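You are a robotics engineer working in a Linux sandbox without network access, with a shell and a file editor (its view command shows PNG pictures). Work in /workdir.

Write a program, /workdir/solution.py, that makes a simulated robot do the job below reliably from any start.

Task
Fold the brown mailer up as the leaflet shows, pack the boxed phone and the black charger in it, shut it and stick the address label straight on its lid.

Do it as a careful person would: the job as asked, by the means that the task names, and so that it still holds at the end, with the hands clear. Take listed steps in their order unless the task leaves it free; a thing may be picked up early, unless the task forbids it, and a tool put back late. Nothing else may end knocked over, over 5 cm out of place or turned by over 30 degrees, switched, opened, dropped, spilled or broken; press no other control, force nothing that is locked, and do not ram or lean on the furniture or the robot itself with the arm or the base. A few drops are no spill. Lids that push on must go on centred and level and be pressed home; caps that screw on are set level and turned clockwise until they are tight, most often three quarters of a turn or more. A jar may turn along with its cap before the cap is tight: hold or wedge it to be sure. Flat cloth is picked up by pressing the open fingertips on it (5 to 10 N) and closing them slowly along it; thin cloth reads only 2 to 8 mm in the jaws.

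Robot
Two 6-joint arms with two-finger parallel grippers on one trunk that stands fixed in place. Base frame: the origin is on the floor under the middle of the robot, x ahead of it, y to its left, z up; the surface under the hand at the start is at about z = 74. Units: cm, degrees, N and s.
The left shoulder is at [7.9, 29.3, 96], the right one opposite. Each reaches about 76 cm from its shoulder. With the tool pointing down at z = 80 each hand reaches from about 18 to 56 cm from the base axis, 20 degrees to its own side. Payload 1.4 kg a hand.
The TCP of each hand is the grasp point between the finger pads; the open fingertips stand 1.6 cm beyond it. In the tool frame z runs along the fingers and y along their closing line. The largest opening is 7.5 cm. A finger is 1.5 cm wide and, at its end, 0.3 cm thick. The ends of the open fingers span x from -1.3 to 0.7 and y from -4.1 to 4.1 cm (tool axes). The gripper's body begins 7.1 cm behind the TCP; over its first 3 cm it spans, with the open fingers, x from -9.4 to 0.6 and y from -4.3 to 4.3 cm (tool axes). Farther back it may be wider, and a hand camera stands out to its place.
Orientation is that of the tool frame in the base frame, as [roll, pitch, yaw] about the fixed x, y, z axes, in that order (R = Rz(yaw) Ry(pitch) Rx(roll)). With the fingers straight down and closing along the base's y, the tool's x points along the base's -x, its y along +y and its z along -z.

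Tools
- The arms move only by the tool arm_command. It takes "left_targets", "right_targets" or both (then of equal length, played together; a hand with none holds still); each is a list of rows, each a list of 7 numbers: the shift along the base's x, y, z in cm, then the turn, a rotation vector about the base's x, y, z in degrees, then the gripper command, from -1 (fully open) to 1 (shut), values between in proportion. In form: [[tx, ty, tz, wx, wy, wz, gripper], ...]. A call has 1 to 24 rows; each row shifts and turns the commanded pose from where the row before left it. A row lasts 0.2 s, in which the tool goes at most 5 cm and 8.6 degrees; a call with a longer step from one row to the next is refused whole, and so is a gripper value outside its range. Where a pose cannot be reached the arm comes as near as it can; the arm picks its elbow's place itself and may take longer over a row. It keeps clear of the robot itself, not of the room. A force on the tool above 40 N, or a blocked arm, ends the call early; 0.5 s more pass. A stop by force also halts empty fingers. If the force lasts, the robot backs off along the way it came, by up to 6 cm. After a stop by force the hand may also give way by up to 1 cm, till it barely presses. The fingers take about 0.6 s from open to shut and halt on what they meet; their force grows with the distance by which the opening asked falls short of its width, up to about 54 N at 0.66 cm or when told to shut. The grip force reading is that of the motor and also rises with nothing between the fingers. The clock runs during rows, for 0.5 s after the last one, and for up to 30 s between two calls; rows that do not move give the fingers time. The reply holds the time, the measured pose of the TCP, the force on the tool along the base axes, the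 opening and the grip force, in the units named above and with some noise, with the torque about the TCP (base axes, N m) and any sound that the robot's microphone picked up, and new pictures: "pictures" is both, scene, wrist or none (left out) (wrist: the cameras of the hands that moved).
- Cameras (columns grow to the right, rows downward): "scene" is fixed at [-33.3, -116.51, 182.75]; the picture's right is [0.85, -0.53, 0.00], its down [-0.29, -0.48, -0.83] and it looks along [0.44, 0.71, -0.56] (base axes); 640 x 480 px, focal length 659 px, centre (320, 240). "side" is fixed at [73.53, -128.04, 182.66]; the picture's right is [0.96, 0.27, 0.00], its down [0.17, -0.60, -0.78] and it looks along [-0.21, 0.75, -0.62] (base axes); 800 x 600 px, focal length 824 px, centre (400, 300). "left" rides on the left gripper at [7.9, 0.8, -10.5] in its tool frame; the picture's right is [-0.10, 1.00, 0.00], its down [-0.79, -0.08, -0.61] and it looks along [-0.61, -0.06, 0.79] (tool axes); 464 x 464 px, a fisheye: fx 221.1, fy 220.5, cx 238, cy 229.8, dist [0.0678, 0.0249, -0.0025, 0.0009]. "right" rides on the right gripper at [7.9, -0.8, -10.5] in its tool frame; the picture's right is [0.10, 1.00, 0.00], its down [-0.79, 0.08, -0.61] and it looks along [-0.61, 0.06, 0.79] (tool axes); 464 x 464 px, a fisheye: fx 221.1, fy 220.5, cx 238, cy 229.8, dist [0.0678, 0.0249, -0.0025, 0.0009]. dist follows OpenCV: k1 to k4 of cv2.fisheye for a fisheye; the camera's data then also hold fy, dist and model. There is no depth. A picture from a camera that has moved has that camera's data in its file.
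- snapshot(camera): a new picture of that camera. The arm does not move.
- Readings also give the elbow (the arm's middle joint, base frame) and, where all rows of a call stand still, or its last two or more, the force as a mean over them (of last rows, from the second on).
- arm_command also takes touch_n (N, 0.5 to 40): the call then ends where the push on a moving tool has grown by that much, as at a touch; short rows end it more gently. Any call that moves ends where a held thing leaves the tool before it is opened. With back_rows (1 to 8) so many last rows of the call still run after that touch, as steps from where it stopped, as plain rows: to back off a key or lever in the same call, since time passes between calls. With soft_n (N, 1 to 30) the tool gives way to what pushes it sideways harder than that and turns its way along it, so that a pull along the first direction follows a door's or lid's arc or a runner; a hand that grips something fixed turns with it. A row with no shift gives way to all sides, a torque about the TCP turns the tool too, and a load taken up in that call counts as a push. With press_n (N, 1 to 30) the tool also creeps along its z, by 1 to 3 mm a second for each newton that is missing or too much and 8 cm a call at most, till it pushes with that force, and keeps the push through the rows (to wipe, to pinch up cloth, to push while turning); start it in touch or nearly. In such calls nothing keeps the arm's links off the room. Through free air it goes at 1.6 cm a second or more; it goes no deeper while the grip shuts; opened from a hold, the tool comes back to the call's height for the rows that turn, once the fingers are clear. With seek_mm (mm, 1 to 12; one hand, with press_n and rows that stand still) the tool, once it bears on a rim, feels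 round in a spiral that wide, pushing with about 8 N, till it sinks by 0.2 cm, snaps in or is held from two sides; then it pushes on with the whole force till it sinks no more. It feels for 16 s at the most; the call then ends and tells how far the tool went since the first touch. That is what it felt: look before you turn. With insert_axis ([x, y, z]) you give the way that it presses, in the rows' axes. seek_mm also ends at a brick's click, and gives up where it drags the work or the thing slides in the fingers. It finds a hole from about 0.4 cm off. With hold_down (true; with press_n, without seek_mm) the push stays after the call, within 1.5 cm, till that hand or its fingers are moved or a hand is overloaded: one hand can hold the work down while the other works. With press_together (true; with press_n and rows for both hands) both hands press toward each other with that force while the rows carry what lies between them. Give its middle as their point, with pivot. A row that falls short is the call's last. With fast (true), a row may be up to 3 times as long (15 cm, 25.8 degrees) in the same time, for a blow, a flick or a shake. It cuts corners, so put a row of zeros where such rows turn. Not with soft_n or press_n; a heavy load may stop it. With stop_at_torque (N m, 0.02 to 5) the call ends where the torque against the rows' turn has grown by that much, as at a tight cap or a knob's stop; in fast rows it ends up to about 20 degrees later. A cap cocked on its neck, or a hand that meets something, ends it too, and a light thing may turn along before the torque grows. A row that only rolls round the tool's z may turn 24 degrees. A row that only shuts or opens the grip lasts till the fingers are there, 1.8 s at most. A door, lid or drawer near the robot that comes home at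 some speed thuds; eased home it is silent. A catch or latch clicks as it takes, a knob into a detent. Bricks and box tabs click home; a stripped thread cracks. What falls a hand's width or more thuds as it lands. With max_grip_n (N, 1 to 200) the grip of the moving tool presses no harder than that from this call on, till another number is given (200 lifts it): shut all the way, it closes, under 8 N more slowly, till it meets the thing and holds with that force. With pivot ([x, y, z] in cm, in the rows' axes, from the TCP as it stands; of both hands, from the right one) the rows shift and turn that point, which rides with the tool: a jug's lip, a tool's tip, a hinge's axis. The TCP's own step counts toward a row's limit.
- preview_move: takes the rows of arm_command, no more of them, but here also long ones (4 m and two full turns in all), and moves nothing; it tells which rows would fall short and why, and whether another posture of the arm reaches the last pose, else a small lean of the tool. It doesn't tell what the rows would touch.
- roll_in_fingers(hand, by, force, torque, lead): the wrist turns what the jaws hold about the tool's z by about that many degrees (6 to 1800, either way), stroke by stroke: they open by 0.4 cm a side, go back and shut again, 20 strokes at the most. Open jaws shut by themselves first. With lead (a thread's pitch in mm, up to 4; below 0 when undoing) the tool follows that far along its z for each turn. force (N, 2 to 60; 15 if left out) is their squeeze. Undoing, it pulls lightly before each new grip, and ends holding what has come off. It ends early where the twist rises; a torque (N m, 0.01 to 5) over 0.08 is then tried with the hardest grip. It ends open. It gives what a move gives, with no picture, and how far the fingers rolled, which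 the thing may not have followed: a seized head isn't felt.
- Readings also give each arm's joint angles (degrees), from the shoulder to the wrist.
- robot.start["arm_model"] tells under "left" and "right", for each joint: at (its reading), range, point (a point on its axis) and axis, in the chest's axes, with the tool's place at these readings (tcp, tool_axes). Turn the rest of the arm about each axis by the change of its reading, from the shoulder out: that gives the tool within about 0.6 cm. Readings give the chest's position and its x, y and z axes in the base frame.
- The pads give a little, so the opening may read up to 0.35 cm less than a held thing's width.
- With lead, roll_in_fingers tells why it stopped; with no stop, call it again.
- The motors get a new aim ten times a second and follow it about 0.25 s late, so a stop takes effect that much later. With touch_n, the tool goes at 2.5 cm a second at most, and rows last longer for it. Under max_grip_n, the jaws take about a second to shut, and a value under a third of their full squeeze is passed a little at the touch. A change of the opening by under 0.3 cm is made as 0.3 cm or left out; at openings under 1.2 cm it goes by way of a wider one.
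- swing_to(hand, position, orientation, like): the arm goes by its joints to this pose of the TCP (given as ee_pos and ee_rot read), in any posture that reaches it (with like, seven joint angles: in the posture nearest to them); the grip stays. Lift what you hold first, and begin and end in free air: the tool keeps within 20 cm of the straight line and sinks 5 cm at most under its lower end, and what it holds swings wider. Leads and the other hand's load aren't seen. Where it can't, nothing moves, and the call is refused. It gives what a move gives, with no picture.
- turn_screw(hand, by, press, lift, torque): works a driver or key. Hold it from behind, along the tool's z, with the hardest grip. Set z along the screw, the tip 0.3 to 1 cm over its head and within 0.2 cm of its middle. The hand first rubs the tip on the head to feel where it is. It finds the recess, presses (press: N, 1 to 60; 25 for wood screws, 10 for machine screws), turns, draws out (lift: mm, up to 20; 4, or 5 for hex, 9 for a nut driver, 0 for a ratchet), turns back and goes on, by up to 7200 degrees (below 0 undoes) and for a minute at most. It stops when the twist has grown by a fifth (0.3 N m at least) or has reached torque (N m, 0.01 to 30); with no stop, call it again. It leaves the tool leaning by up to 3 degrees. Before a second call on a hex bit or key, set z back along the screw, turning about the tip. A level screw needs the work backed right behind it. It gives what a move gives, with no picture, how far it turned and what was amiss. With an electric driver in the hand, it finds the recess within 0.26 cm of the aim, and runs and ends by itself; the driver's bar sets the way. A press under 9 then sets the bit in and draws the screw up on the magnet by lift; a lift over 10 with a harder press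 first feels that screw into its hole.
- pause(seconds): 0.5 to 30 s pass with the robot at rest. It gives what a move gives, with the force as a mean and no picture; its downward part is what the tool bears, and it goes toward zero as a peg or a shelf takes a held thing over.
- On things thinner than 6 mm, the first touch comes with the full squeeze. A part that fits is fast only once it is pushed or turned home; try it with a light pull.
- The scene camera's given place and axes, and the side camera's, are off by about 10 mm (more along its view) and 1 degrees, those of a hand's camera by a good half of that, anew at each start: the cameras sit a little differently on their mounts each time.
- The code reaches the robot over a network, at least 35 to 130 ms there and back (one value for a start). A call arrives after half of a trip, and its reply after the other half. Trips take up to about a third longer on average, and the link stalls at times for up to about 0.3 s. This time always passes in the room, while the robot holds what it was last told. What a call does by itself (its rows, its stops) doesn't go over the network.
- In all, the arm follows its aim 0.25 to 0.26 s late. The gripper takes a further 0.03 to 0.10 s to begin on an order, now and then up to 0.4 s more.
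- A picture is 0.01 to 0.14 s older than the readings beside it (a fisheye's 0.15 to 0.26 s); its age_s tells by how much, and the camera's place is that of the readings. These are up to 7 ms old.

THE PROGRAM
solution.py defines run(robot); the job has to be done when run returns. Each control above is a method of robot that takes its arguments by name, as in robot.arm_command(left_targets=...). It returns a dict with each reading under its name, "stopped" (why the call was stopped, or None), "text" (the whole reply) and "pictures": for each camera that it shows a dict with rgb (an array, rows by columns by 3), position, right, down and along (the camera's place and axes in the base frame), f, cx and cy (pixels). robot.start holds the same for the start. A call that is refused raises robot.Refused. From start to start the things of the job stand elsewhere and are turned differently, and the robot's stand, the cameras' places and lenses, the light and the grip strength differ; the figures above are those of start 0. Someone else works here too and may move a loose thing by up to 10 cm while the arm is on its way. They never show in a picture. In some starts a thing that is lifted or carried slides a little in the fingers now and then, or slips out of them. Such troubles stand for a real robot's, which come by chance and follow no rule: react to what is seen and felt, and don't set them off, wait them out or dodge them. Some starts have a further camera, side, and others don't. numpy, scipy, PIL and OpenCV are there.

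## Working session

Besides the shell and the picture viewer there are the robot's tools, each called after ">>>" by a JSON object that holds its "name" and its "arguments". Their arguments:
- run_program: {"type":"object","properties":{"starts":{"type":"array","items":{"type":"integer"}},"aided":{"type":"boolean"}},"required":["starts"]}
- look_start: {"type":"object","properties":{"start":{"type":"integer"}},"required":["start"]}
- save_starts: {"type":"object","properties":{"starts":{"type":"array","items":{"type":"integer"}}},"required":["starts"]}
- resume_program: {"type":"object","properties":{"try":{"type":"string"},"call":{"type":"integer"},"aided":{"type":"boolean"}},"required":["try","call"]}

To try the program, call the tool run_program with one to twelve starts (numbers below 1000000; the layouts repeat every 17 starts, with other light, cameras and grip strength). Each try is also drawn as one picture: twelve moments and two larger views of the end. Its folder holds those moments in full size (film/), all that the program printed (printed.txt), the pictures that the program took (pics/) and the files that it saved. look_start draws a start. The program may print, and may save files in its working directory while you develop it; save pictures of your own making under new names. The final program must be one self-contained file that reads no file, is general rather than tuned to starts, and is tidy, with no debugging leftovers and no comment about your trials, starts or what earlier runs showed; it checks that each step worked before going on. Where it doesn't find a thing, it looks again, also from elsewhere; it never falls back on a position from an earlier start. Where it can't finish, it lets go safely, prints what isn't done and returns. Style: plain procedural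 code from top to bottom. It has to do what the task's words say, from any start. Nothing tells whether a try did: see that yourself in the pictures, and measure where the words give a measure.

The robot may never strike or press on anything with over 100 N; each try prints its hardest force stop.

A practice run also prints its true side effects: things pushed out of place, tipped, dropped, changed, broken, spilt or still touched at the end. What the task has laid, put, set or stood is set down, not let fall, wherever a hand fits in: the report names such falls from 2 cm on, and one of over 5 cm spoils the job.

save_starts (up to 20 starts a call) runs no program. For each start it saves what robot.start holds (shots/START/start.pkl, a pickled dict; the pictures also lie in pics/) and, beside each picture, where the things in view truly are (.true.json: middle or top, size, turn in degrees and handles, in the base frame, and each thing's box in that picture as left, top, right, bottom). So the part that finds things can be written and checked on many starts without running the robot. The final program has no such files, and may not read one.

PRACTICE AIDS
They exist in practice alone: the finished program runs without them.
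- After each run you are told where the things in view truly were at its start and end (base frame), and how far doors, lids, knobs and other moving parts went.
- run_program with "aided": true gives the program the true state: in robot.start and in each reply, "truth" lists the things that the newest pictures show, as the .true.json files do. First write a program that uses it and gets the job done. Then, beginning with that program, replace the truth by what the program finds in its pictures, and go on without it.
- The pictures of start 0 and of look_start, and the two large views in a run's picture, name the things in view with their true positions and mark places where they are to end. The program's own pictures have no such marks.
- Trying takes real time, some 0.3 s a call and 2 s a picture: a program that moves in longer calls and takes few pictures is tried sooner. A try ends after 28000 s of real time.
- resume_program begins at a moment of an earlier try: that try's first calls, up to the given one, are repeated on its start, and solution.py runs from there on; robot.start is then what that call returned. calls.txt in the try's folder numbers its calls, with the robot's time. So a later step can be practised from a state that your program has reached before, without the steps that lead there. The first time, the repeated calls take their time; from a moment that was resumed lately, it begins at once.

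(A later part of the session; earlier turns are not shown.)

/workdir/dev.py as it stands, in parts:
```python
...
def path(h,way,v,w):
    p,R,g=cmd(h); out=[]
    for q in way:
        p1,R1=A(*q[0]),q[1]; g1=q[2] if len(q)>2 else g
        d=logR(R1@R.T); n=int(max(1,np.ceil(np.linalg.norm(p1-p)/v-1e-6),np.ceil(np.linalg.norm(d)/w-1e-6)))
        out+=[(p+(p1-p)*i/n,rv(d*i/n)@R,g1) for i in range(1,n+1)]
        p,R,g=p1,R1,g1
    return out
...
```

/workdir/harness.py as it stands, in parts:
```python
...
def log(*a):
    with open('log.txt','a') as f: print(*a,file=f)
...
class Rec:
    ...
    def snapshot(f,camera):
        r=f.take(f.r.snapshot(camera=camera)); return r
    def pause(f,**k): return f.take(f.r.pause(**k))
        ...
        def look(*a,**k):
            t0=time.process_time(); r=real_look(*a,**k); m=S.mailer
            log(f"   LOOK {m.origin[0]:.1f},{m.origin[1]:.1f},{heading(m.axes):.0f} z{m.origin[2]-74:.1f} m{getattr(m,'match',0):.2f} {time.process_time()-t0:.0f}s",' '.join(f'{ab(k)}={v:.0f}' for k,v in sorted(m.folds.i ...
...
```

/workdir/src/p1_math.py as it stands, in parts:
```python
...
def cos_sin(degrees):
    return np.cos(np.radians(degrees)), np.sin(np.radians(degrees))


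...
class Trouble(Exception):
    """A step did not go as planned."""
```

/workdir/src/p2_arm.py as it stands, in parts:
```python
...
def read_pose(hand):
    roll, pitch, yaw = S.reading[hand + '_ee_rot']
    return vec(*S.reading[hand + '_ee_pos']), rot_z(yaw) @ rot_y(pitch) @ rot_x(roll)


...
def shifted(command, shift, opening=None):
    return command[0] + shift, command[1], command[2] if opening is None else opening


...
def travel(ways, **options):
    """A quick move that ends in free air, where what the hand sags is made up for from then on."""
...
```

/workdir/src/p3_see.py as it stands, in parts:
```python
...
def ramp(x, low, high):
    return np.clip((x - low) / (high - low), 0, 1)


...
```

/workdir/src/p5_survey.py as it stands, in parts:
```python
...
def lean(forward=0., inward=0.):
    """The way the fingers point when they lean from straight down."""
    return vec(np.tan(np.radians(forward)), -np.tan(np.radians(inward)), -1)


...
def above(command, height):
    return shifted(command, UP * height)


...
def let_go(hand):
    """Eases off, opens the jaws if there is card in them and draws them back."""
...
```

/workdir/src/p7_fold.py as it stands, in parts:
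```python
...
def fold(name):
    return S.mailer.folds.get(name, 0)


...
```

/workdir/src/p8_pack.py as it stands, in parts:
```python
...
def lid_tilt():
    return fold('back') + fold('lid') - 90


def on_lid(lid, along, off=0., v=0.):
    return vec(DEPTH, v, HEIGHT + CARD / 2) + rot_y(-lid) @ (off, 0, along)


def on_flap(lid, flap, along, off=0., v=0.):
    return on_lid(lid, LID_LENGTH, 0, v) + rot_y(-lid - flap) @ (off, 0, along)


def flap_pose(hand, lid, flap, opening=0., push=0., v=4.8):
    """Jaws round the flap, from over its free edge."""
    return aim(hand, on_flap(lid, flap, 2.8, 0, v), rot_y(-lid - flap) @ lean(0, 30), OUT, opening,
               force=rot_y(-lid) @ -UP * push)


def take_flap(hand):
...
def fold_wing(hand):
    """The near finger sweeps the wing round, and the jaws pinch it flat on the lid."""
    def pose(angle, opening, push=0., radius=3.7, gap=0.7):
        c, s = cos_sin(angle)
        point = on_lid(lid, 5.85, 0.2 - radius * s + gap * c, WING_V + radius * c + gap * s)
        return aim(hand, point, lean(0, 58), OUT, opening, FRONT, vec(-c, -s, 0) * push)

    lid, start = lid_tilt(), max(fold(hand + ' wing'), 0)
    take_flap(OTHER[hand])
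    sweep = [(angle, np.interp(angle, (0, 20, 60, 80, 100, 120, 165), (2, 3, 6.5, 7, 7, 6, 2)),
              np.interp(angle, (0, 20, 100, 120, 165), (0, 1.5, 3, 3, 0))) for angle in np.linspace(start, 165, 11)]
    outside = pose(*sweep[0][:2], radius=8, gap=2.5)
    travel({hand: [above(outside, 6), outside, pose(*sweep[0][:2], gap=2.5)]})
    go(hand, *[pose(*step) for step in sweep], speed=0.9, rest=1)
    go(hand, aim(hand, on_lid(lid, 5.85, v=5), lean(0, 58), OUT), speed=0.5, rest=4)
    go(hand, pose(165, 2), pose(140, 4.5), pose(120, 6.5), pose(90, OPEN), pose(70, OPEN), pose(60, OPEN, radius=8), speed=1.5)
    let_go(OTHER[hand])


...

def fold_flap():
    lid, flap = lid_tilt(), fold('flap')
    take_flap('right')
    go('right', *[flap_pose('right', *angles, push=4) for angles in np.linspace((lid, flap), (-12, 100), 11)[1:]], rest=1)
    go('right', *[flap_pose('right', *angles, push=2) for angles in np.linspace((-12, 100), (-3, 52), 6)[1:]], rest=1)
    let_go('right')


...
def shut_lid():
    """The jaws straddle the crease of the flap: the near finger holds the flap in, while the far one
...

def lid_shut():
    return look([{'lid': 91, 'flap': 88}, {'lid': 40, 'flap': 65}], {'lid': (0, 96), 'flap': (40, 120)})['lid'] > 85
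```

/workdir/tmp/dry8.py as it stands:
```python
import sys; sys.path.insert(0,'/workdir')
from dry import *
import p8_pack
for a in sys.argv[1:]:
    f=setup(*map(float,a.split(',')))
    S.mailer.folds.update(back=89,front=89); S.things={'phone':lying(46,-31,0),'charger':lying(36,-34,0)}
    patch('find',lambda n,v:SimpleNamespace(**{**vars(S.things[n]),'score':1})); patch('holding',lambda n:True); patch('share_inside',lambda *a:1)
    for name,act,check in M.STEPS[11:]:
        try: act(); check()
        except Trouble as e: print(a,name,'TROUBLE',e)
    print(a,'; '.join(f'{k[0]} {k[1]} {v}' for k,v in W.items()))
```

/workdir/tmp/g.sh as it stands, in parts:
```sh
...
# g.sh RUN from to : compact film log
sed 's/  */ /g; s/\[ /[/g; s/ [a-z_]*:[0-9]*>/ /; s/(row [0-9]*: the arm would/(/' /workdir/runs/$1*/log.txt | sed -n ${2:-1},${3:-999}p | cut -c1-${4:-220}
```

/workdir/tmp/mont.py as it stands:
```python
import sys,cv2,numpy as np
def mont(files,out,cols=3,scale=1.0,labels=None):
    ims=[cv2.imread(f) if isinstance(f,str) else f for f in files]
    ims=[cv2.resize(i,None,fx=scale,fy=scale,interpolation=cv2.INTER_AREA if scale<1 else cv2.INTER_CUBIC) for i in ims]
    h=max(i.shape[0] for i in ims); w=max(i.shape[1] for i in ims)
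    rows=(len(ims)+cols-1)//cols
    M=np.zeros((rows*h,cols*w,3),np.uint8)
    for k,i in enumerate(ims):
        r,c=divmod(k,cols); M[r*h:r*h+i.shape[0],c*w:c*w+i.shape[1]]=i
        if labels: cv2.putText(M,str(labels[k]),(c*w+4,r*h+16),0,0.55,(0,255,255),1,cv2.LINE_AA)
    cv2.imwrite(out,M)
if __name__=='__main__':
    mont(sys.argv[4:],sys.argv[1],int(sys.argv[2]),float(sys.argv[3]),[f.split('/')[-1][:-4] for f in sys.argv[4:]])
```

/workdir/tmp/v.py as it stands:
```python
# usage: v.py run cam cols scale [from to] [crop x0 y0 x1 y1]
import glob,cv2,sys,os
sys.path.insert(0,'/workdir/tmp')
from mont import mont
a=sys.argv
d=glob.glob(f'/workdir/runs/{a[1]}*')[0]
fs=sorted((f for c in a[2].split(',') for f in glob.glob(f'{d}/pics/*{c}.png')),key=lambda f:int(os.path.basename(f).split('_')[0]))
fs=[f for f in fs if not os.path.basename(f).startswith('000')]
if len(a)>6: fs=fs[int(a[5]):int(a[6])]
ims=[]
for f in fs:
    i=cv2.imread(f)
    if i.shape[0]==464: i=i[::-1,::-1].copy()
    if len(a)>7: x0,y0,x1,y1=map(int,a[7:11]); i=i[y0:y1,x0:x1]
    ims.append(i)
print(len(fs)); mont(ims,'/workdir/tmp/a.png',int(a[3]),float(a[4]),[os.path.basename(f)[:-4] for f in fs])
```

>>> {"name": "resume_program", "arguments": {"try": "095_start19", "call": 451, "aided": true}}

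```text
start 19: the program ran to its end; ended at 839 s after 223 calls; force stops 0; side effects: none; picture: runs/098_start19/film.png
truly, at the start (base frame, cm): brown mailer middle [29.8, 4.7, 74.1], turned -93.0 degrees; boxed phone middle [43.1, -32.0, 74.8], turned 93.0 degrees; brown mailer inside top [30.2, 4.7, 74.3], turned -93.0 degrees; black charger middle [24.7, -30.6, 75.0], turned 38.0 degrees; address label middle [39.6, 27.2, 81.5], turned -55.0 degrees; brown mailer right inner wall middle [28.8, -15.5, 74.1], turned to 0.0 degrees (shut 90.0, open 0.0); brown mailer right wall top middle [29.0, -12.0, 74.1], turned to 0.0 degrees (shut 90.0, open 0.0); brown mailer right back ear middle [37.7, -7.6, 74.1], turned to 0.0 degrees (shut 90.0, open 0.0); brown mailer front wall middle [21.1, 5.1, 74.1], turned to 0.0 degrees (shut 90.0, open 0.0); brown mailer right outer wall middle [29.2, -8.4, 74.1], turned to -0.0 degrees (shut 90.0, open 0.0); brown mailer right lid wing middle [46.4, -7.2, 74.1], turned to 0.0 degrees (shut 90.0, open 0.0); brown mailer left front ear middle [21.8, 17.0, 74.1], turned to -0.0 degrees (shut 90.0, open 0.0); brown mailer left outer wall middle [30.4, 17.8, 74.1], turned to -0.0 degrees (shut 90.0, open 0.0); brown mailer back wall middle [38.4, 4.3, 74.1], turned to -0.0 degrees (shut 90.0, open 0.0); brown mailer right front ear middle [20.7, -6.8, 74.1], turned to -0.0 degrees (shut 90.0, open 0.0); brown mailer left wall top middle [30.5, 21.4, 74.1], turned to 0.0 degrees (shut 90.0, open 0.0)
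truly, at the end (base frame, cm): brown mailer middle [41.9, -2.5, 74.1], turned -91.0 degrees; boxed phone middle [42.8, -2.4, 75.1], turned 89.0 degrees; black charger middle [42.3, -2.0, 77.0], turned 86.0 degrees; address label middle [39.6, 27.2, 81.5], turned -55.0 degrees; brown mailer left lid wing middle [41.8, 6.3, 81.6], turned to 88.3 degrees (shut 90.0, open 0.0); brown mailer right lid wing middle [41.3, -11.1, 81.6], turned to 92.6 degrees (shut 90.0, open 0.0); brown mailer left wall top middle [42.2, 7.0, 80.7], turned to 81.4 degrees (shut 90.0, open 0.0); brown mailer right wall top middle [41.7, -12.0, 80.7], turned to 80.5 degrees (shut 90.0, open 0.0); brown mailer tuck flap middle [35.7, -2.3, 86.1], turned to 42.7 degrees (shut 90.0, open 0.0); brown mailer left outer wall middle [42.2, 7.4, 77.4], turned to 89.6 degrees (shut 90.0, open 0.0); brown mailer right outer wall middle [41.7, -12.3, 77.4], turned to 89.7 degrees (shut 90.0, open 0.0); brown mailer lid middle [42.9, -2.5, 83.6], turned to 54.4 degrees (shut 90.0, open 0.0); label feeder middle [42.6, 29.3, 77.7], turned -55.0 degrees; brown mailer front wall middle [36.6, -2.3, 77.4], turned to 90.7 degrees (shut 90.0, open 0.0); leaflet middle [71.9, 3.4, 87.3], turned -87.0 degrees
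truly, parts that move: brown mailer right inner wall turns from 90 (shut) to 0 (open) degrees: 0 at the start, 0 to 100.7 on the way, 99.2 at the end; brown mailer right wall top turns from 90 (shut) to 0 (open) degrees: 0 at the start, 0 to 80.5 on the way, 80.5 at the end; brown mailer right back ear turns from 90 (shut) to 0 (open) degrees: 0 at the start, 0 to 0 on the way, 0 at the end; brown mailer front wall turns from 90 (shut) to 0 (open) degrees: 0 at the start, 0 to 90.7 on the way, 90.7 at the end; brown mailer right outer wall turns from 90 (shut) to 0 (open) degrees: -0 at the start, -0 to 90 on the way, 89.7 at the end; brown mailer right lid wing turns from 90 (shut) to 0 (open) degrees: 0 at the start, 0 to 172 on the way, 92.6 at the end; brown mailer left front ear turns from 90 (shut) to 0 (open) degrees: -0 at the start, -0 to 89.9 on the way, 89.5 at the end; brown mailer left outer wall turns from 90 (shut) to 0 (open) degrees: -0 at the start, -0 to 90.2 on the way, 89.6 at the end
phone 0.5242151 0.34606493
charger 0.2987106 0.5934558
TROUBLE shut the lid it failed four times
end shut the lid M(41.9,-2.5,-1,t0) bw=91 fw=91 l=54 lbe=90 lfe=90 liw=98 llw=88 low=90 lwt=81 rbe=90 rfe=90 riw=99 rlw=93 row=90 rwt=80 tf=43
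```

```bash
cd /workdir; sed 's/ bw=8[0-9] fw=[0-9]* / /; s/ \(lbe\|lfe\|liw\|low\|lwt\|rbe\|rfe\|riw\|row\|rwt\|lr\|ll\|rr\|rl\)=[0-9]*//g; s/  */ /g; s/\[ /[/g; s/ [a-z_]*:[0-9]*>/ /' runs/098*/log.txt | grep -v ' rise:\| look:\| let_go' | cut -c1-200 | head -90
```

```text
at 451
resumed 11 26.2
#452 L[-1.3 9.5 2.2] w1.25 g0 F[1 0 1] R[-1.4 9.5 3.7] w0.85 g59 F[-2 -1 8] M(38.1,-3.3,0,t0)
#454 L[-1.3 9.5 2.2] w1.00 g6 F[0 0 1] R[-1.4 9.5 3.7] w0.85 g59 F[-1 -1 8] M(38.1,-3.3,0,t0)
#456 L[-1.4 9.5 2.1] w1.00 g5 F[1 1 8] R[-1.4 9.5 3.7] w0.85 g59 F[0 0 7] M(38.1,-3.3,0,t0)
#458 L[-1.6 9.7 1.4] w0.95 g7 F[2 -1 10] R[-1.4 9.5 3.7] w0.85 g59 F[0 -1 7] click, click M(38.1,-3.3,0,t0)
 LOOK 38.4,-3.1,1 z0.0 m0.61 1s bk=89 fw=91 lw=90 rw=91 | T M(38.1,-3.3,0,t0)
True
== 11 pack the phone @476
#477 pack:14 L[-1.8 34.4 19.6] w0.00 g24 F[1 0 -1] R[-4.4 9.3 11.5] w3.95 g0 F[1 -1 -1] M(38.1,-3.3,0,t0)
#479 spot:81 L[-1.8 34.4 19.7] w0.00 g25 F[0 0 -2] R[5.3 27.7 19.7] w0.00 g45 F[-3 1 0] M(38.1,-3.3,0,t0)
#482 pick:125 L[-1.8 34.4 19.7] w0.00 g24 F[0 0 -1] R[8.7 28.1 11.5] w7.50 g0 F[-3 0 0] M(38.1,-3.3,0,t0)
#485 pick:134 L[-1.8 34.4 19.7] w0.00 g24 F[1 0 -1] R[9.5 28.5 5. ] w7.50 g0 F[0 1 0] M(38.1,-3.3,0,t0)
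#487 pick:135 L[-1.8 34.4 19.7] w0.00 g24 F[0 -1 -1] R[9.6 28.5 0.7] w7.50 g0 F[1 0 1] M(38.1,-3.3,0,t0)
#489 pick:136 L[-1.8 34.4 19.7] w0.00 g24 F[0 -1 -1] R[9.5 28.5 0.6] w5.75 g59 F[0 1 2] M(38.1,-3.3,0,t0)
#491 pick:137 L[-1.8 34.4 19.7] w0.00 g24 F[0 -1 -1] R[8.3 28.4 1.6] w5.75 g59 F[0 0 -3] M(38.1,-3.3,0,t0)
#493 pack:16 L[-1.8 34.4 19.8] w0.00 g24 F[0 0 -1] R[-1.2 22.3 3.1] w5.75 g59 F[2 0 -2] M(38.1,-3.3,0,t0)
#495 pack:19 L[-1.8 34.4 19.8] w0.00 g25 F[0 0 -1] R[-1. 0.3 9.6] w5.75 g59 F[0 0 -1] M(38.1,-3.3,0,t0)
#497 pack:22 L[-1.8 34.4 19.8] w0.00 g24 F[0 0 -1] R[0.8 -0.1 1.9] w5.75 g60 F[0 0 1] M(37.9,-3.3,0,t0)
#499 pack:23 L[-1.8 34.4 19.8] w0.00 g24 F[0 0 -1] R[1. -0.1 2. ] w6.45 g0 F[-1 0 1] M(37.7,-3.3,-1,t0)
#501 pack:24 L[-1.8 34.4 19.8] w0.00 g24 F[-1 0 -1] R[-1.9 0.4 10.9] w6.45 g0 F[2 2 -1] M(37.7,-3.3,-1,t0)
 LOOK 38.0,-3.3,-0 z0.0 m0.60 0s bk=88 fw=91 lw=90 rw=90 | T M(37.7,-3.3,-1,t0)
 done cpu 2s M(37.7,-3.3,-1,t0)
== 12 pack the charger @508
#509 pack:14 L[-2.4 34.1 20.4] w0.00 g25 F[3 0 1] R[-2.1 17.2 18.5] w0.00 g43 F[0 1 0] M(37.7,-3.3,-1,t0)
#511 spot:81 L[-2.4 34.1 20.4] w0.00 g25 F[2 0 -1] R[-6.4 31. 19.8] w0.00 g42 F[1 1 0] M(37.7,-3.3,-1,t0)
#514 pick:125 L[-2.4 34.1 20.4] w0.00 g24 F[2 1 1] R[-3. 31.3 11.7] w7.47 g0 F[0 0 1] M(37.7,-3.3,-1,t0)
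#517 pick:134 L[-2.4 34.1 20.4] w0.00 g25 F[1 0 0] R[-2.3 31. 4.6] w7.47 g0 F[0 0 1] M(37.7,-3.3,-1,t0)
#519 pick:135 L[-2.4 34.1 20.4] w0.00 g24 F[1 0 0] R[-2.2 31. 0.5] w7.47 g0 F[0 0 2] M(37.7,-3.3,-1,t0)
#521 pick:136 L[-2.4 34.1 20.4] w0.00 g25 F[1 0 0] R[-2.3 31. 0.4] w3.70 g59 F[-2 0 0] M(37.7,-3.3,-1,t0)
#523 pick:137 L[-2.4 34.1 20.4] w0.00 g24 F[3 -1 1] R[-2.9 31. 2.7] w3.70 g59 F[0 0 -2] M(37.7,-3.3,-1,t0)
#525 pack:16 L[-2.4 34.1 20.4] w0.00 g24 F[2 0 1] R[-1.3 22.3 3.8] w3.70 g58 F[-2 0 0] M(37.7,-3.3,-1,t0)
#527 pack:19 L[-2.4 34.1 20.4] w0.00 g24 F[2 0 0] R[-1.1 0.2 9.8] w3.70 g59 F[-4 -4 0] M(37.7,-3.3,-1,t0)
#529 pack:22 L[-2.5 34.1 20.4] w0.00 g24 F[2 0 0] R[0.7 -0.1 3.4] w3.70 g59 F[0 0 1] M(37.7,-3.3,-1,t0)
#531 pack:23 L[-2.5 34.1 20.4] w0.00 g24 F[2 0 0] R[0.7 -0.1 3.4] w4.40 g0 F[-2 -1 1] M(37.7,-3.3,-1,t0)
#533 pack:24 L[-2.5 34.1 20.4] w0.00 g24 F[1 0 0] R[-1.6 0.2 11. ] w4.40 g0 F[1 0 -1] M(37.7,-3.3,-1,t0)
 LOOK 38.0,-3.3,-0 z0.0 m0.61 0s bk=88 fw=92 lw=90 rw=91 | T M(37.7,-3.3,-1,t0)
 done cpu 1s M(37.7,-3.3,-1,t0)
== 13 fold the left wing @540
#541 take_flap:63 L[-3. 16.9 18.9] w0.00 g24 F[-2 1 0] R[5.3 5. 19.9] w4.97 g0 F[-2 -1 -1] M(37.7,-3.3,-1,t0)
#543 take_flap:64 L[-3. 16.9 18.9] w0.00 g24 F[-1 0 -1] R[5.4 4.9 19.9] w0.20 g59 F[-3 -1 0] M(37.7,-3.3,-1,t0) bw=90 fw=89
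#545 take_flap:67 L[-2.9 16.9 18.9] w0.00 g25 F[-2 1 -1] R[5.4 4.9 19.9] w0.20 g59 F[-1 -2 4] M(37.7,-3.3,-1,t0) bw=90 fw=89
#547 fold_wing:82 L[9.6 12.1 12.6] w2.00 g0 F[1 0 1] R[5.5 4.9 19.9] w0.20 g59 F[-2 0 4] M(37.7,-3.3,-1,t0) bw=90 fw=89
#549 fold_wing:83 L[5. 5.8 12.3] w4.58 g0 F[-4 0 -1] R[5.3 4.9 19.9] w0.20 g59 F[-1 -2 4] M(37.6,-3.3,0,t0) bw=90 fw=89 llw=146
#551 fold_wing:84 L[5. 5.4 12.3] w1.48 g1 F[-1 1 0] R[5.5 4.9 19.9] w0.20 g59 F[-1 -1 3] M(37.6,-3.3,0,t0) bw=90 fw=89 llw=167
#553 fold_wing:85 L[3.3 13.2 12.3] w7.47 g0 F[5 0 -1] R[5.5 4.9 19.9] w0.20 g59 F[-2 -1 4] M(37.6,-3.3,0,t0) bw=90 fw=89 llw=87
 LOOK 38.0,-3.2,0 z-0.0 m0.63 1s bk=90 fw=92 lw=90 lw=87 rw=91 | T M(37.6,-3.3,0,t0) bw=90 fw=89 llw=87
 done cpu 1s M(37.6,-3.3,0,t0) bw=90 fw=89 llw=87
== 14 fold the right wing @566
#567 take_flap:63 L[5. 4.8 20. ] w4.95 g0 F[-3 2 0] R[-3.2 17. 18.8] w0.00 g45 F[2 1 0] M(37.6,-3.3,0,t0) bw=90 fw=89 llw=87
#569 take_flap:64 L[5.2 4.7 19.9] w0.20 g60 F[-2 0 0] R[-3.2 17. 18.8] w0.00 g45 F[2 0 0] M(37.6,-3.3,0,t0) bw=90 fw=89 llw=87
#571 take_flap:67 L[5.2 4.8 19.8] w0.20 g59 F[-2 1 4] R[-3.2 17. 18.8] w0.00 g44 F[2 1 0] M(37.6,-3.3,0,t0) bw=90 fw=89 llw=87
#573 fold_wing:82 L[5.2 4.8 19.8] w0.20 g59 F[-1 1 3] R[9.2 12.4 11.8] w2.00 g0 F[2 -1 -1] M(37.6,-3.3,0,t0) bw=90 fw=89 llw=87
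#575 fold_wing:83 L[5.2 4.8 19.8] w0.20 g60 F[-1 1 5] R[4.6 5.8 12.2] w1.95 g0 F[1 -2 0] M(37.7,-3.2,0,t0) bw=90 fw=90 llw=87 rlw=153
#577 fold_wing:84 L[5.2 4.8 19.9] w0.20 g60 F[-1 2 4] R[5.1 5.7 12.2] w0.60 g42 F[-3 -3 1] M(37.6,-3.2,-1,t0) bw=91 fw=90 llw=87 rlw=172 tf=4
#579 fold_wing:85 L[5.2 4.8 19.9] w0.20 g59 F[-2 1 4] R[3. 13.1 12.2] w7.50 g0 F[3 0 -1] M(37.6,-3.2,-1,t0) bw=91 fw=90 llw=87 rlw=93 tf=4
 LOOK 37.9,-3.0,0 z-0.0 m0.64 1s bk=90 fw=92 lw=90 lw=88 rw=91 rw=92 | T M(37.6,-3.2,-1,t0) bw=91 fw=90 llw=87 rlw=93
 done cpu 2s M(37.6,-3.2,-1,t0) bw=91 fw=90 llw=87 rlw=93
== 15 fold the flap @592
#593 take_flap:63 L[-2.6 16.4 18.7] w0.00 g45 F[2 -1 1] R[4.6 5.1 20.1] w5.05 g0 F[-3 -1 -1] M(37.6,-3.2,-1,t0) bw=91 fw=90 llw=87 rlw=93
#595 take_flap:64 L[-2.6 16.4 18.7] w0.00 g45 F[2 -1 0] R[4.7 5. 20.1] w0.20 g59 F[-2 -2 0] M(37.6,-3.2,-1,t0) bw=91 fw=90 llw=87 rlw=93
#597 take_flap:67 L[-2.6 16.4 18.7] w0.00 g45 F[2 -1 2] R[4.7 5. 20.1] w0.20 g59 F[-3 -4 3] M(37.6,-3.2,-1,t0) bw=91 fw=90 llw=87 rlw=93
#599 fold_flap:97 L[-2.7 16.4 18.7] w0.00 g45 F[2 -1 1] R[4.8 4.8 17.4] w0.20 g59 F[0 -2 7] M(38.0,-2.8,-1,t8) llw=87 rlw=93 tf=90
#601 fold_flap:98 L[-2.7 16.4 18.7] w0.00 g45 F[2 -1 1] R[4.2 4.8 19. ] w0.20 g59 F[0 -1 1] M(37.9,-2.7,-1,t0) llw=87 rlw=93 tf=54
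 LOOK 38.3,-2.5,-1 z-0.0 m0.64 1s bk=88 flap=44 fw=92 lw=90 lw=88 rw=91 rw=92 | T M(37.9,-2.7,-1,t0) llw=87 rlw=93 tf=46
 done cpu 2s M(37.9,-2.7,-1,t0) llw=87 rlw=93 tf=46
== 16 shut the lid @614
#615 shut_lid:117 L[-3.5 16.4 18.6] w0.00 g45 F[2 -1 -1] R[7.2 -0.2 22. ] w7.03 g0 F[-3 -2 -2] M(37.9,-2.7,-1,t0) llw=87 rlw=93 tf=46
#617 shut_lid:120 L[-3.6 16.4 18.6] w0.00 g45 F[1 -1 1] R[-2.1 -0.1 8. ] w4.33 g4 F[1 2 2] M(39.3,-2.5,-1,t0) bw=91 fw=90 l=74 llw=89 rlw=93 tf=87
#619 shut_lid:121 L[-3.6 16.4 18.6] w0.00 g45 F[3 -1 -1] R[-3.5 0.1 8. ] w7.50 g0 F[1 1 -1] M(39.3,-2.5,-1,t0) bw=91 fw=90 l=71 llw=89 rlw=93 tf=60
#621 shut_lid:122 L[-3.6 16.5 18.6] w0.00 g45 F[1 -1 1] R[-5.3 0.1 6.5] w7.50 g0 F[0 0 9] M(38.6,-2.5,-2,t0) bw=91 fw=90 l=86 llw=89 rlw=93 tf=43
#623 shut_lid:124 L[-3.6 16.5 18.7] w0.00 g44 F[2 -1 0] R[-4.5 0.2 13.3] w7.50 g0 F[0 0 -1] M(38.6,-2.4,-2,t0) bw=91 fw=90 l=51 llw=88 rlw=93 tf=44
 LOOK 38.9,-2.1,-1 z0.1 m0.57 2s bk=90 flap=47 fw=74 lw=91 lw=86 lid=53 rw=87 rw=89 | T M(38.6,-2.4,-2,t0) bw=91 fw=90 l=51 llw=88 rlw=93 tf=44
#630 shut_lid:117 L[-4. 16.6 18.9] w0.00 g45 F[-2 0 -1] R[-3.9 0.2 14.9] w7.00 g0 F[-3 -1 0] M(38.6,-2.4,-2,t0) bw=91 fw=90 l=51 llw=88 rlw=93 tf=44
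#632 shut_lid:120 L[-4. 16.6 18.9] w0.00 g45 F[-2 0 0] R[-2.6 -0. 7.5] w4.42 g0 F[2 3 0] M(40.1,-2.5,-1,t0) bw=91 fw=90 l=83 llw=89 rlw=93 tf=56
#634 shut_lid:121 L[-4. 16.6 18.9] w0.00 g45 F[0 0 0] R[-3.7 0.3 7.6] w7.45 g1 F[-1 -2 -1] M(40.1,-2.5,-1,t0) bw=91 fw=90 l=75 llw=89 rlw=93 tf=52
#636 shut_lid:122 L[-4. 16.6 18.9] w0.00 g45 F[-2 0 0] R[-5.5 0.1 6.6] w7.47 g1 F[0 -2 9] M(39.9,-2.5,-1,t0) bw=91 fw=91 l=86 llw=89 rlw=93 tf=42
#638 shut_lid:124 L[-4. 16.6 18.9] w0.00 g45 F[-1 -1 0] R[-4.6 0.2 13.3] w7.45 g0 F[0 0 -2] M(39.9,-2.5,-1,t0) bw=91 fw=91 l=54 llw=88 rlw=93 tf=42
 LOOK 40.1,-2.3,-1 z0.0 m0.61 2s bk=89 flap=61 fw=74 lw=90 lw=90 lid=56 rw=90 rw=91 | T M(39.9,-2.5,-1,t0) bw=91 fw=91 l=54 llw=88 rlw=93 tf=42
#645 shut_lid:117 L[-4.1 17.4 19.2] w0.00 g45 F[-1 0 0] R[-4.3 0.3 13.4] w7.03 g0 F[-2 -1 -1] M(39.9,-2.5,-1,t0) bw=91 fw=91 l=54 llw=88 rlw=93 tf=42
#647 shut_lid:120 L[-4.1 17.4 19.2] w0.00 g45 F[-2 -1 0] R[-2.6 0. 7.5] w4.58 g0 F[1 2 2] M(41.2,-2.5,-1,t0) bw=91 fw=91 l=83 llw=89 rlw=93 tf=57
#649 shut_lid:121 L[-4. 17.4 19.2] w0.00 g45 F[-2 1 0] R[-3.7 0.3 7.7] w7.50 g0 F[-1 -1 -1] M(41.2,-2.5,-1,t0) bw=91 fw=91 l=74 llw=89 rlw=93 tf=53
#651 shut_lid:122 L[-4. 17.4 19.2] w0.00 g45 F[-1 0 0] R[-5.7 0.1 6.6] w7.50 g0 F[0 -1 9] M(41.0,-2.5,-2,t0) bw=91 fw=91 l=86 llw=89 rlw=93 tf=43
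#653 shut_lid:124 L[-4. 17.4 19.2] w0.00 g44 F[-1 0 0] R[-4.5 0.1 13.4] w7.50 g0 F[0 1 0] M(41.0,-2.5,-2,t0) bw=91 fw=91 l=54 llw=88 rlw=93 tf=43
 LOOK 41.3,-2.5,-1 z0.0 m0.62 2s bk=90 flap=44 fw=69 lw=90 lw=90 lid=56 rw=90 rw=88 | T M(41.0,-2.5,-2,t0) bw=91 fw=91 l=54 llw=88 rlw=93 tf=43
#660 shut_lid:117 L[-4.4 17.3 19. ] w0.00 g45 F[-1 0 0] R[-4.4 0.2 14.5] w7.00 g0 F[-2 -1 0] M(41.0,-2.5,-2,t0) bw=91 fw=91 l=54 llw=88 rlw=93 tf=43
#662 shut_lid:120 L[-4.4 17.3 19. ] w0.00 g45 F[-1 1 -1] R[-2.6 -0.1 7.6] w4.40 g0 F[2 2 1] M(42.3,-2.5,-1,t0) bw=91 fw=91 l=84 llw=89 rlw=93 tf=55
#664 shut_lid:121 L[-4.3 17.3 19. ] w0.00 g44 F[-2 0 -1] R[-3.8 0.4 7.7] w7.50 g0 F[1 0 0] M(42.3,-2.5,-1,t0) bw=91 fw=91 l=74 llw=89 rlw=93 tf=52
#666 shut_lid:122 L[-4.3 17.3 19. ] w0.00 g44 F[-2 0 0] R[-5.7 0.2 6.6] w7.50 g0 F[1 0 8] M(42.0,-2.5,-1,t0) bw=91 fw=91 l=86 llw=89 rlw=93 tf=43
#668 shut_lid:124 L[-4.3 17.3 19. ] w0.00 g45 F[-2 1 0] R[-4.6 0.1 13.3] w7.50 g0 F[-1 0 -2] M(41.9,-2.5,-1,t0) bw=91 fw=91 l=54 llw=88 rlw=93 tf=43
```

```bash
cd /workdir; cat > tmp/f.sh <<'E'
#!/bin/bash
# f.sh RUN [from to width]: film log without the locked sides
sed 's/ bw=\(8[7-9]\|9[0-3]\)//; s/ fw=\(8[7-9]\|9[0-3]\)//; s/ \(lbe\|lfe\|liw\|low\|lwt\|rbe\|rfe\|riw\|row\|rwt\|lr\|ll\|rr\|rl\)=[0-9]*//g; s/  */ /g; s/\[ /[/g; s/ [a-z_]*:[0-9]*>/ /' /workdir/runs/$1*/log.txt | grep -v ' rise:\| look:' | sed -n ${2:-1},${3:-999}p | cut -c1-${4:-200}
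E
chmod +x tmp/f.sh; cat > solution.py <<'E'
import sys; sys.path.insert(0,'/workdir')
import harness, pickle
from harness import *
def lead():
    shut_lid(); raise Trouble('end')
def run(robot): harness.run(robot, film=(16,), resume='098_start19', lead=lead, split=(2,'shut_lid:120'))
E
tail -3 runs/098*/calls.txt; sed -n 612,616p runs/098*/calls.txt | cut -c1-100
```

```text
672 838.7 s snapshot
673 838.8 s snapshot
674 839.0 s snapshot
612 740.0 s snapshot
613 740.3 s snapshot
614 742.7 s pause
615 746.6 s arm_command
616 746.7 s snapshot
```

>>> {"name": "resume_program", "arguments": {"try": "098_start19", "call": 614, "aided": true}}

```text
start 19: the program ran to its end; ended at 772 s after 32 calls; force stops 0; side effects: none; picture: runs/099_start19/film.png
truly, at the start (base frame, cm): brown mailer middle [29.8, 4.7, 74.1], turned -93.0 degrees; boxed phone middle [43.1, -32.0, 74.8], turned 93.0 degrees; brown mailer inside top [30.2, 4.7, 74.3], turned -93.0 degrees; black charger middle [24.7, -30.6, 75.0], turned 38.0 degrees; address label middle [39.6, 27.2, 81.5], turned -55.0 degrees; brown mailer right inner wall middle [28.8, -15.5, 74.1], turned to 0.0 degrees (shut 90.0, open 0.0); brown mailer right wall top middle [29.0, -12.0, 74.1], turned to 0.0 degrees (shut 90.0, open 0.0); brown mailer right back ear middle [37.7, -7.6, 74.1], turned to 0.0 degrees (shut 90.0, open 0.0); brown mailer front wall middle [21.1, 5.1, 74.1], turned to 0.0 degrees (shut 90.0, open 0.0); brown mailer right outer wall middle [29.2, -8.4, 74.1], turned to -0.0 degrees (shut 90.0, open 0.0); brown mailer right lid wing middle [46.4, -7.2, 74.1], turned to 0.0 degrees (shut 90.0, open 0.0); brown mailer left front ear middle [21.8, 17.0, 74.1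], turned to -0.0 degrees (shut 90.0, open 0.0); brown mailer left outer wall middle [30.4, 17.8, 74.1], turned to -0.0 degrees (shut 90.0, open 0.0); brown mailer back wall middle [38.4, 4.3, 74.1], turned to -0.0 degrees (shut 90.0, open 0.0); brown mailer right front ear middle [20.7, -6.8, 74.1], turned to -0.0 degrees (shut 90.0, open 0.0); brown mailer left wall top middle [30.5, 21.4, 74.1], turned to 0.0 degrees (shut 90.0, open 0.0)
truly, at the end (base frame, cm): brown mailer middle [38.2, -2.5, 74.1], turned -93.0 degrees; boxed phone middle [39.2, -2.4, 75.1], turned 88.0 degrees; black charger middle [38.5, -1.9, 77.0], turned 85.0 degrees; address label middle [39.6, 27.2, 81.5], turned -55.0 degrees; brown mailer tuck flap middle [32.3, -2.2, 86.4], turned to 49.8 degrees (shut 90.0, open 0.0); brown mailer lid middle [39.3, -2.5, 83.8], turned to 51.4 degrees (shut 90.0, open 0.0); brown mailer right lid wing middle [37.4, -11.0, 81.9], turned to 92.7 degrees (shut 90.0, open 0.0); brown mailer front wall middle [32.9, -2.2, 77.4], turned to 90.8 degrees (shut 90.0, open 0.0); brown mailer right wall top middle [37.7, -12.0, 80.7], turned to 80.1 degrees (shut 90.0, open 0.0); brown mailer left lid wing middle [38.3, 6.3, 81.9], turned to 88.3 degrees (shut 90.0, open 0.0); brown mailer left wall top middle [38.7, 7.0, 80.7], turned to 81.2 degrees (shut 90.0, open 0.0); brown mailer right inner wall middle [37.7, -11.6, 77.6], turned to 99.2 degrees (shut 90.0, open 0.0); brown mailer right outer wall middle [37.7, -12.3, 77.4], turned to 89.7 degrees (shut 90.0, open 0.0); brown mailer back wall middle [43.5, -2.7, 77.4], turned to 91.2 degrees (shut 90.0, open 0.0); brown mailer left front ear middle [35.7, 7.2, 77.2], turned to 89.5 degrees (shut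 90.0, open 0.0); brown mailer left inner wall middle [38.7, 6.7, 77.6], turned to 98.1 degrees (shut 90.0, open 0.0)
truly, parts that move: brown mailer right inner wall turns from 90 (shut) to 0 (open) degrees: 0 at the start, 0 to 100.7 on the way, 99.2 at the end; brown mailer right wall top turns from 90 (shut) to 0 (open) degrees: 0 at the start, 0 to 80.1 on the way, 80.1 at the end; brown mailer right back ear turns from 90 (shut) to 0 (open) degrees: 0 at the start, 0 to 0 on the way, 0 at the end; brown mailer front wall turns from 90 (shut) to 0 (open) degrees: 0 at the start, 0 to 91 on the way, 90.8 at the end; brown mailer right outer wall turns from 90 (shut) to 0 (open) degrees: -0 at the start, -0 to 90 on the way, 89.7 at the end; brown mailer right lid wing turns from 90 (shut) to 0 (open) degrees: 0 at the start, 0 to 172 on the way, 92.7 at the end; brown mailer left front ear turns from 90 (shut) to 0 (open) degrees: -0 at the start, -0 to 89.9 on the way, 89.5 at the end; brown mailer left outer wall turns from 90 (shut) to 0 (open) degrees: -0 at the start, -0 to 90.2 on the way, 89.6 at the end
TROUBLE  end
end  M(38.2,-2.5,-3,t0) bw=91 fw=91 l=51 lbe=90 lfe=90 liw=98 llw=88 low=90 lwt=81 rbe=90 rfe=90 riw=99 rlw=93 row=90 rwt=80 tf=50
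```

```bash
cd /workdir; tmp/f.sh 099 | sed 's/L\[[^R]*R/R/'; python tmp/v.py 099 side 5 1.3 0 15 170 170 450 400
```

```text
resumed 16 0.0
#615 shut_lid:117 R[7.1 -0.2 22.1] w7.03 g0 F[-3 -2 -2] M(37.9,-2.7,-1,t0) llw=87 rlw=93 tf=46
#617 shut_lid:120 R[6.1 -0.2 20.5] w7.03 g0 F[3 3 2] M(37.9,-2.7,-1,t0) llw=87 rlw=93 tf=51
#619 shut_lid:120 R[5.5 -0.1 19.7] w7.03 g0 F[3 1 2] M(37.9,-2.7,-1,t0) l=5 llw=87 rlw=93 tf=57
#621 shut_lid:120 R[4.6 -0.1 18.7] w6.53 g0 F[1 0 3] M(37.9,-2.7,-1,t0) l=7 llw=87 rlw=93 tf=68
#623 shut_lid:120 R[3.9 -0.2 17.6] w6.53 g0 F[2 0 6] M(37.9,-2.7,-1,t0) l=10 llw=87 rlw=93 tf=80
#625 shut_lid:120 R[2.5 -0.1 16.2] w4.85 g1 F[4 2 5] M(37.9,-2.7,-1,t0) l=13 llw=87 rlw=93 tf=98
#627 shut_lid:120 R[1.1 -0.2 15. ] w4.85 g0 F[2 1 5] M(37.9,-2.7,-1,t0) l=23 llw=87 rlw=93 tf=100
#629 shut_lid:120 R[-0.6 -0.1 13.2] w4.55 g0 F[2 1 4] M(37.9,-2.7,-1,t0) l=34 llw=87 rlw=93 tf=100
#631 shut_lid:120 R[-1.4 -0.1 11.8] w4.30 g2 F[-1 0 4] M(37.9,-2.7,-1,t0) l=44 llw=88 rlw=93 tf=103
#633 shut_lid:120 R[-1.8 -0.2 11. ] w4.33 g4 F[0 1 6] M(38.3,-2.6,-1,t0) l=51 llw=88 rlw=93 tf=101
#635 shut_lid:120 R[-1.8 -0.3 9.1] w4.33 g4 F[1 1 4] M(39.2,-2.5,-2,t0) l=66 llw=89 rlw=93 tf=93
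#637 shut_lid:120 R[-2.1 -0.4 8.2] w4.33 g4 F[1 2 3] M(39.2,-2.5,-2,t0) l=72 llw=89 rlw=93 tf=91
#639 shut_lid:120 R[-2.1 -0.4 8.2] w4.33 g4 F[0 0 3] M(39.2,-2.5,-2,t0) l=72 llw=89 rlw=93 tf=91
#641 shut_lid:121 R[-3.4 -0.2 8.1] w7.50 g1 F[0 0 1] M(39.2,-2.5,-2,t0) l=69 llw=89 rlw=93 tf=65
#643 shut_lid:122 R[-5.3 -0.1 6.5] w7.50 g0 F[0 -1 9] M(38.2,-2.5,-3,t0) l=86 llw=89 rlw=93 tf=49
#645 shut_lid:124 R[-4.6 0.2 13.2] w7.50 g0 F[-1 0 -2] M(38.2,-2.5,-3,t0) l=51 llw=88 rlw=93 tf=50
TROUBLE end run:97|lead:5
15
```

View /workdir/tmp/a.png

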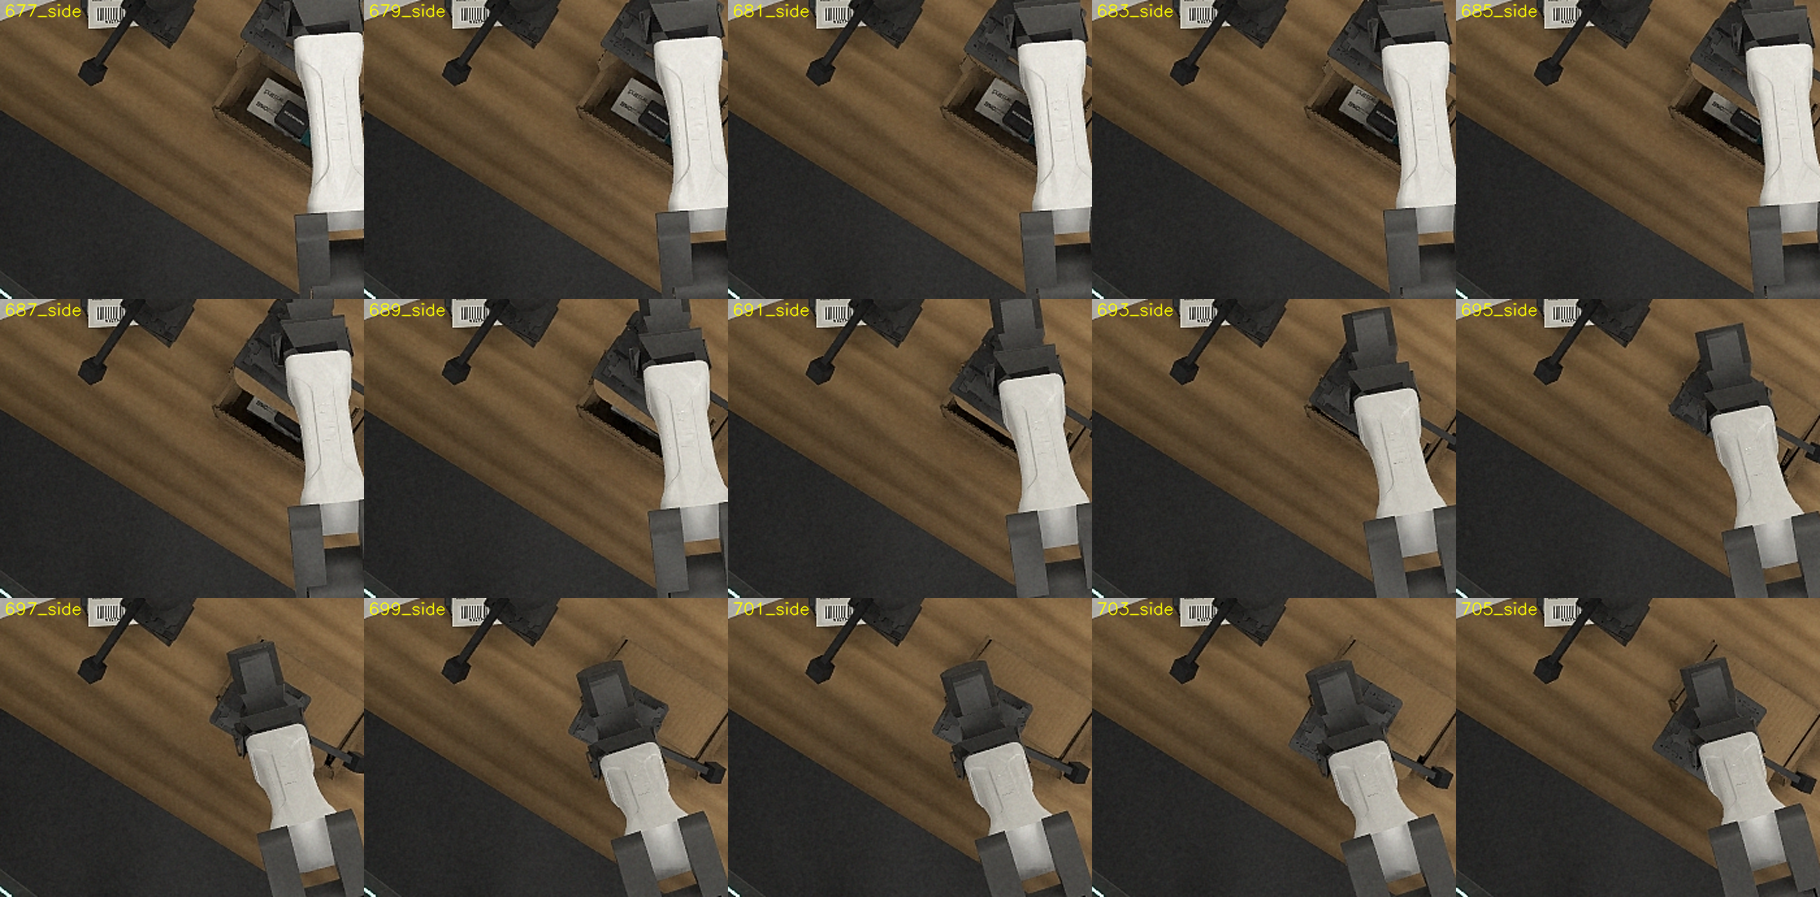

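```bash
cd /workdir
python - <<'E'
p='/workdir/src/p8_pack.py'; s=open(p).read()
s=s.replace("go(hand, *[pose(*step) for step in sweep], speed=0.9, rest=1)","go(hand, *[pose(*step) for step in sweep], speed=0.9, rest=1, max_grip_n=200)")
a=s.index("def fold_flap():"); b=s.index("def lid_shut():")
s=s[:a]+'''def straddle(lid, flap, tilt, along=4.5, gap=0.15, slack=0.):
    """The near fingertip on the flap and the far one, but for some slack, on the back of the lid."""
    span = (along * cos_sin(min(180 - flap, 90))[1] + CARD) / cos_sin(lid - tilt)[0]
    return aim('right', on_flap(lid, flap, along, gap), lean(tilt, 22), OUT, min(span + slack, OPEN), FRONT)


def follow(hand, way):
    """Leads the fingertips through the poses one by one, making up for what they have lagged so far."""
    lead = 0
    for pose in way:
        go(hand, shifted(pose, lead), speed=1, rest=1)
        p, R = read_pose(hand)
        lead = np.clip(lead + 0.7 * (pose[0] - p + (pose[1] - R)[:, 2] * TIP), -2, 2)


def fold_flap():
    """Bends the flap by turning it in the jaws, then pinches it flat on the lid."""
    lid, flap = lid_tilt(), fold('flap')
    if flap < 30:
        take_flap('right')
        for angles, push in ((np.linspace((lid, flap), (-8, 100), 11), 4), (np.linspace((-8, 100), (-2, 52), 6), 2)):
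            go('right', *[flap_pose('right', *pair, push=push) for pair in angles[1:]], rest=1)
        let_go('right')
        look([{'flap': 45}], {'flap': (0, 80), 'lid': (-10, 20)})
    lid, flap = lid_tilt(), fold('flap')
    ready = straddle(lid, flap, 12, gap=1.5, slack=2.5)
    travel({'right': [shifted(ready, vec(-3, -6, 1)), ready]})
    follow('right', [straddle(lid + 5, angle, 8, 4, slack=2.5 * ramp(angle, 125, 80)) for angle in (70, 90, 110, 130, 150)])
    go('right', aim('right', on_lid(lid + 5, 7), lean(lid + 5, 22), OUT), speed=0.5, rest=4, max_grip_n=200)
    go('right', *[straddle(lid + 5, angle, 8, 4, 0.5, 1.5) for angle in (165, 140, 115, 90, 70)], speed=1.5)


def flap_folded():
    return look([{'flap': 88}, {'flap': 45}], {'flap': (0, 110), 'lid': (-10, 20)})['flap'] > 70


def shut_lid():
    """The near finger holds the flap in, while the far one brings the lid down and presses it home."""
    def pressing(lid, tilt, opening, along, push):
        return aim('right', on_lid(lid, along, 0.3), lean(tilt, 22), OUT, opening, BACK, -UP * push)

    lid, flap = lid_tilt(), fold('flap')
    tilt = 10 + 0.3 * lid
    ready = straddle(lid, flap, tilt, gap=1.5, slack=2.5)
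    travel({'right': [above(ready, 5), ready]})
    way = [straddle(lid, angle, tilt, slack=1) for angle in (100, 115)]
    way += [straddle(angle, 124, 10 + 0.3 * angle) for angle in np.linspace(lid, 56, 2 + int(56 - lid) // 11)]
    follow('right', way + [straddle(65, 117, 25, 3.8)])
    go('right', pressing(66, 22, 5.5, 6.4, 1.5), pressing(68, 18, OPEN, 6.4, 1.5), speed=1, rest=1)
    go('right', pressing(75, 14, OPEN, 7, 1.5), pressing(83, 10, OPEN, 7.5, 2), pressing(90, 8, OPEN, 8, 3),
       pressing(90, 8, OPEN, 8, 9), speed=0.7, rest=2)
    go('right', pressing(90, 8, OPEN, 8, 1), pressing(70, 8, OPEN, 8, 0), pressing(40, 8, OPEN, 10, 0), speed=0.7)


'''+s[b:]
open(p,'w').write(s)
E
python tmp/dry8.py 38,-3 36,-10 42,3 36,3 42,-11 | grep -v '^phone\|^charger'
cat > solution.py <<'E'
import sys; sys.path.insert(0,'/workdir')
import harness, pickle
from harness import *
def lead():
    fold_flap(); log(flap_folded()); shut_lid(); log(lid_shut()); S.robot.pause(seconds=20); S.robot.snapshot(camera='side'); raise Trouble('end')
def run(robot): harness.run(robot, film=(16,), resume='098_start19', lead=lead)
E
```

```text
38,-3 flap_pose:57 r lean 9.8
36,-10 fold the flap TROUBLE the right hand cannot reach [ 40. -15.  91.]
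36,-10 flap_pose:57 r lean 32.0
42,3 flap_pose:57 r lean 4.5
36,3 flap_pose:57 r lean 7.3
42,-11 fold_wing:82 r rowreach 33.1; fold_wing:86 l rowreach 9.4; look:62 l rowreach 9.4; look:64 l rowreach 2.4; flap_pose:57 r lean 10.6
```

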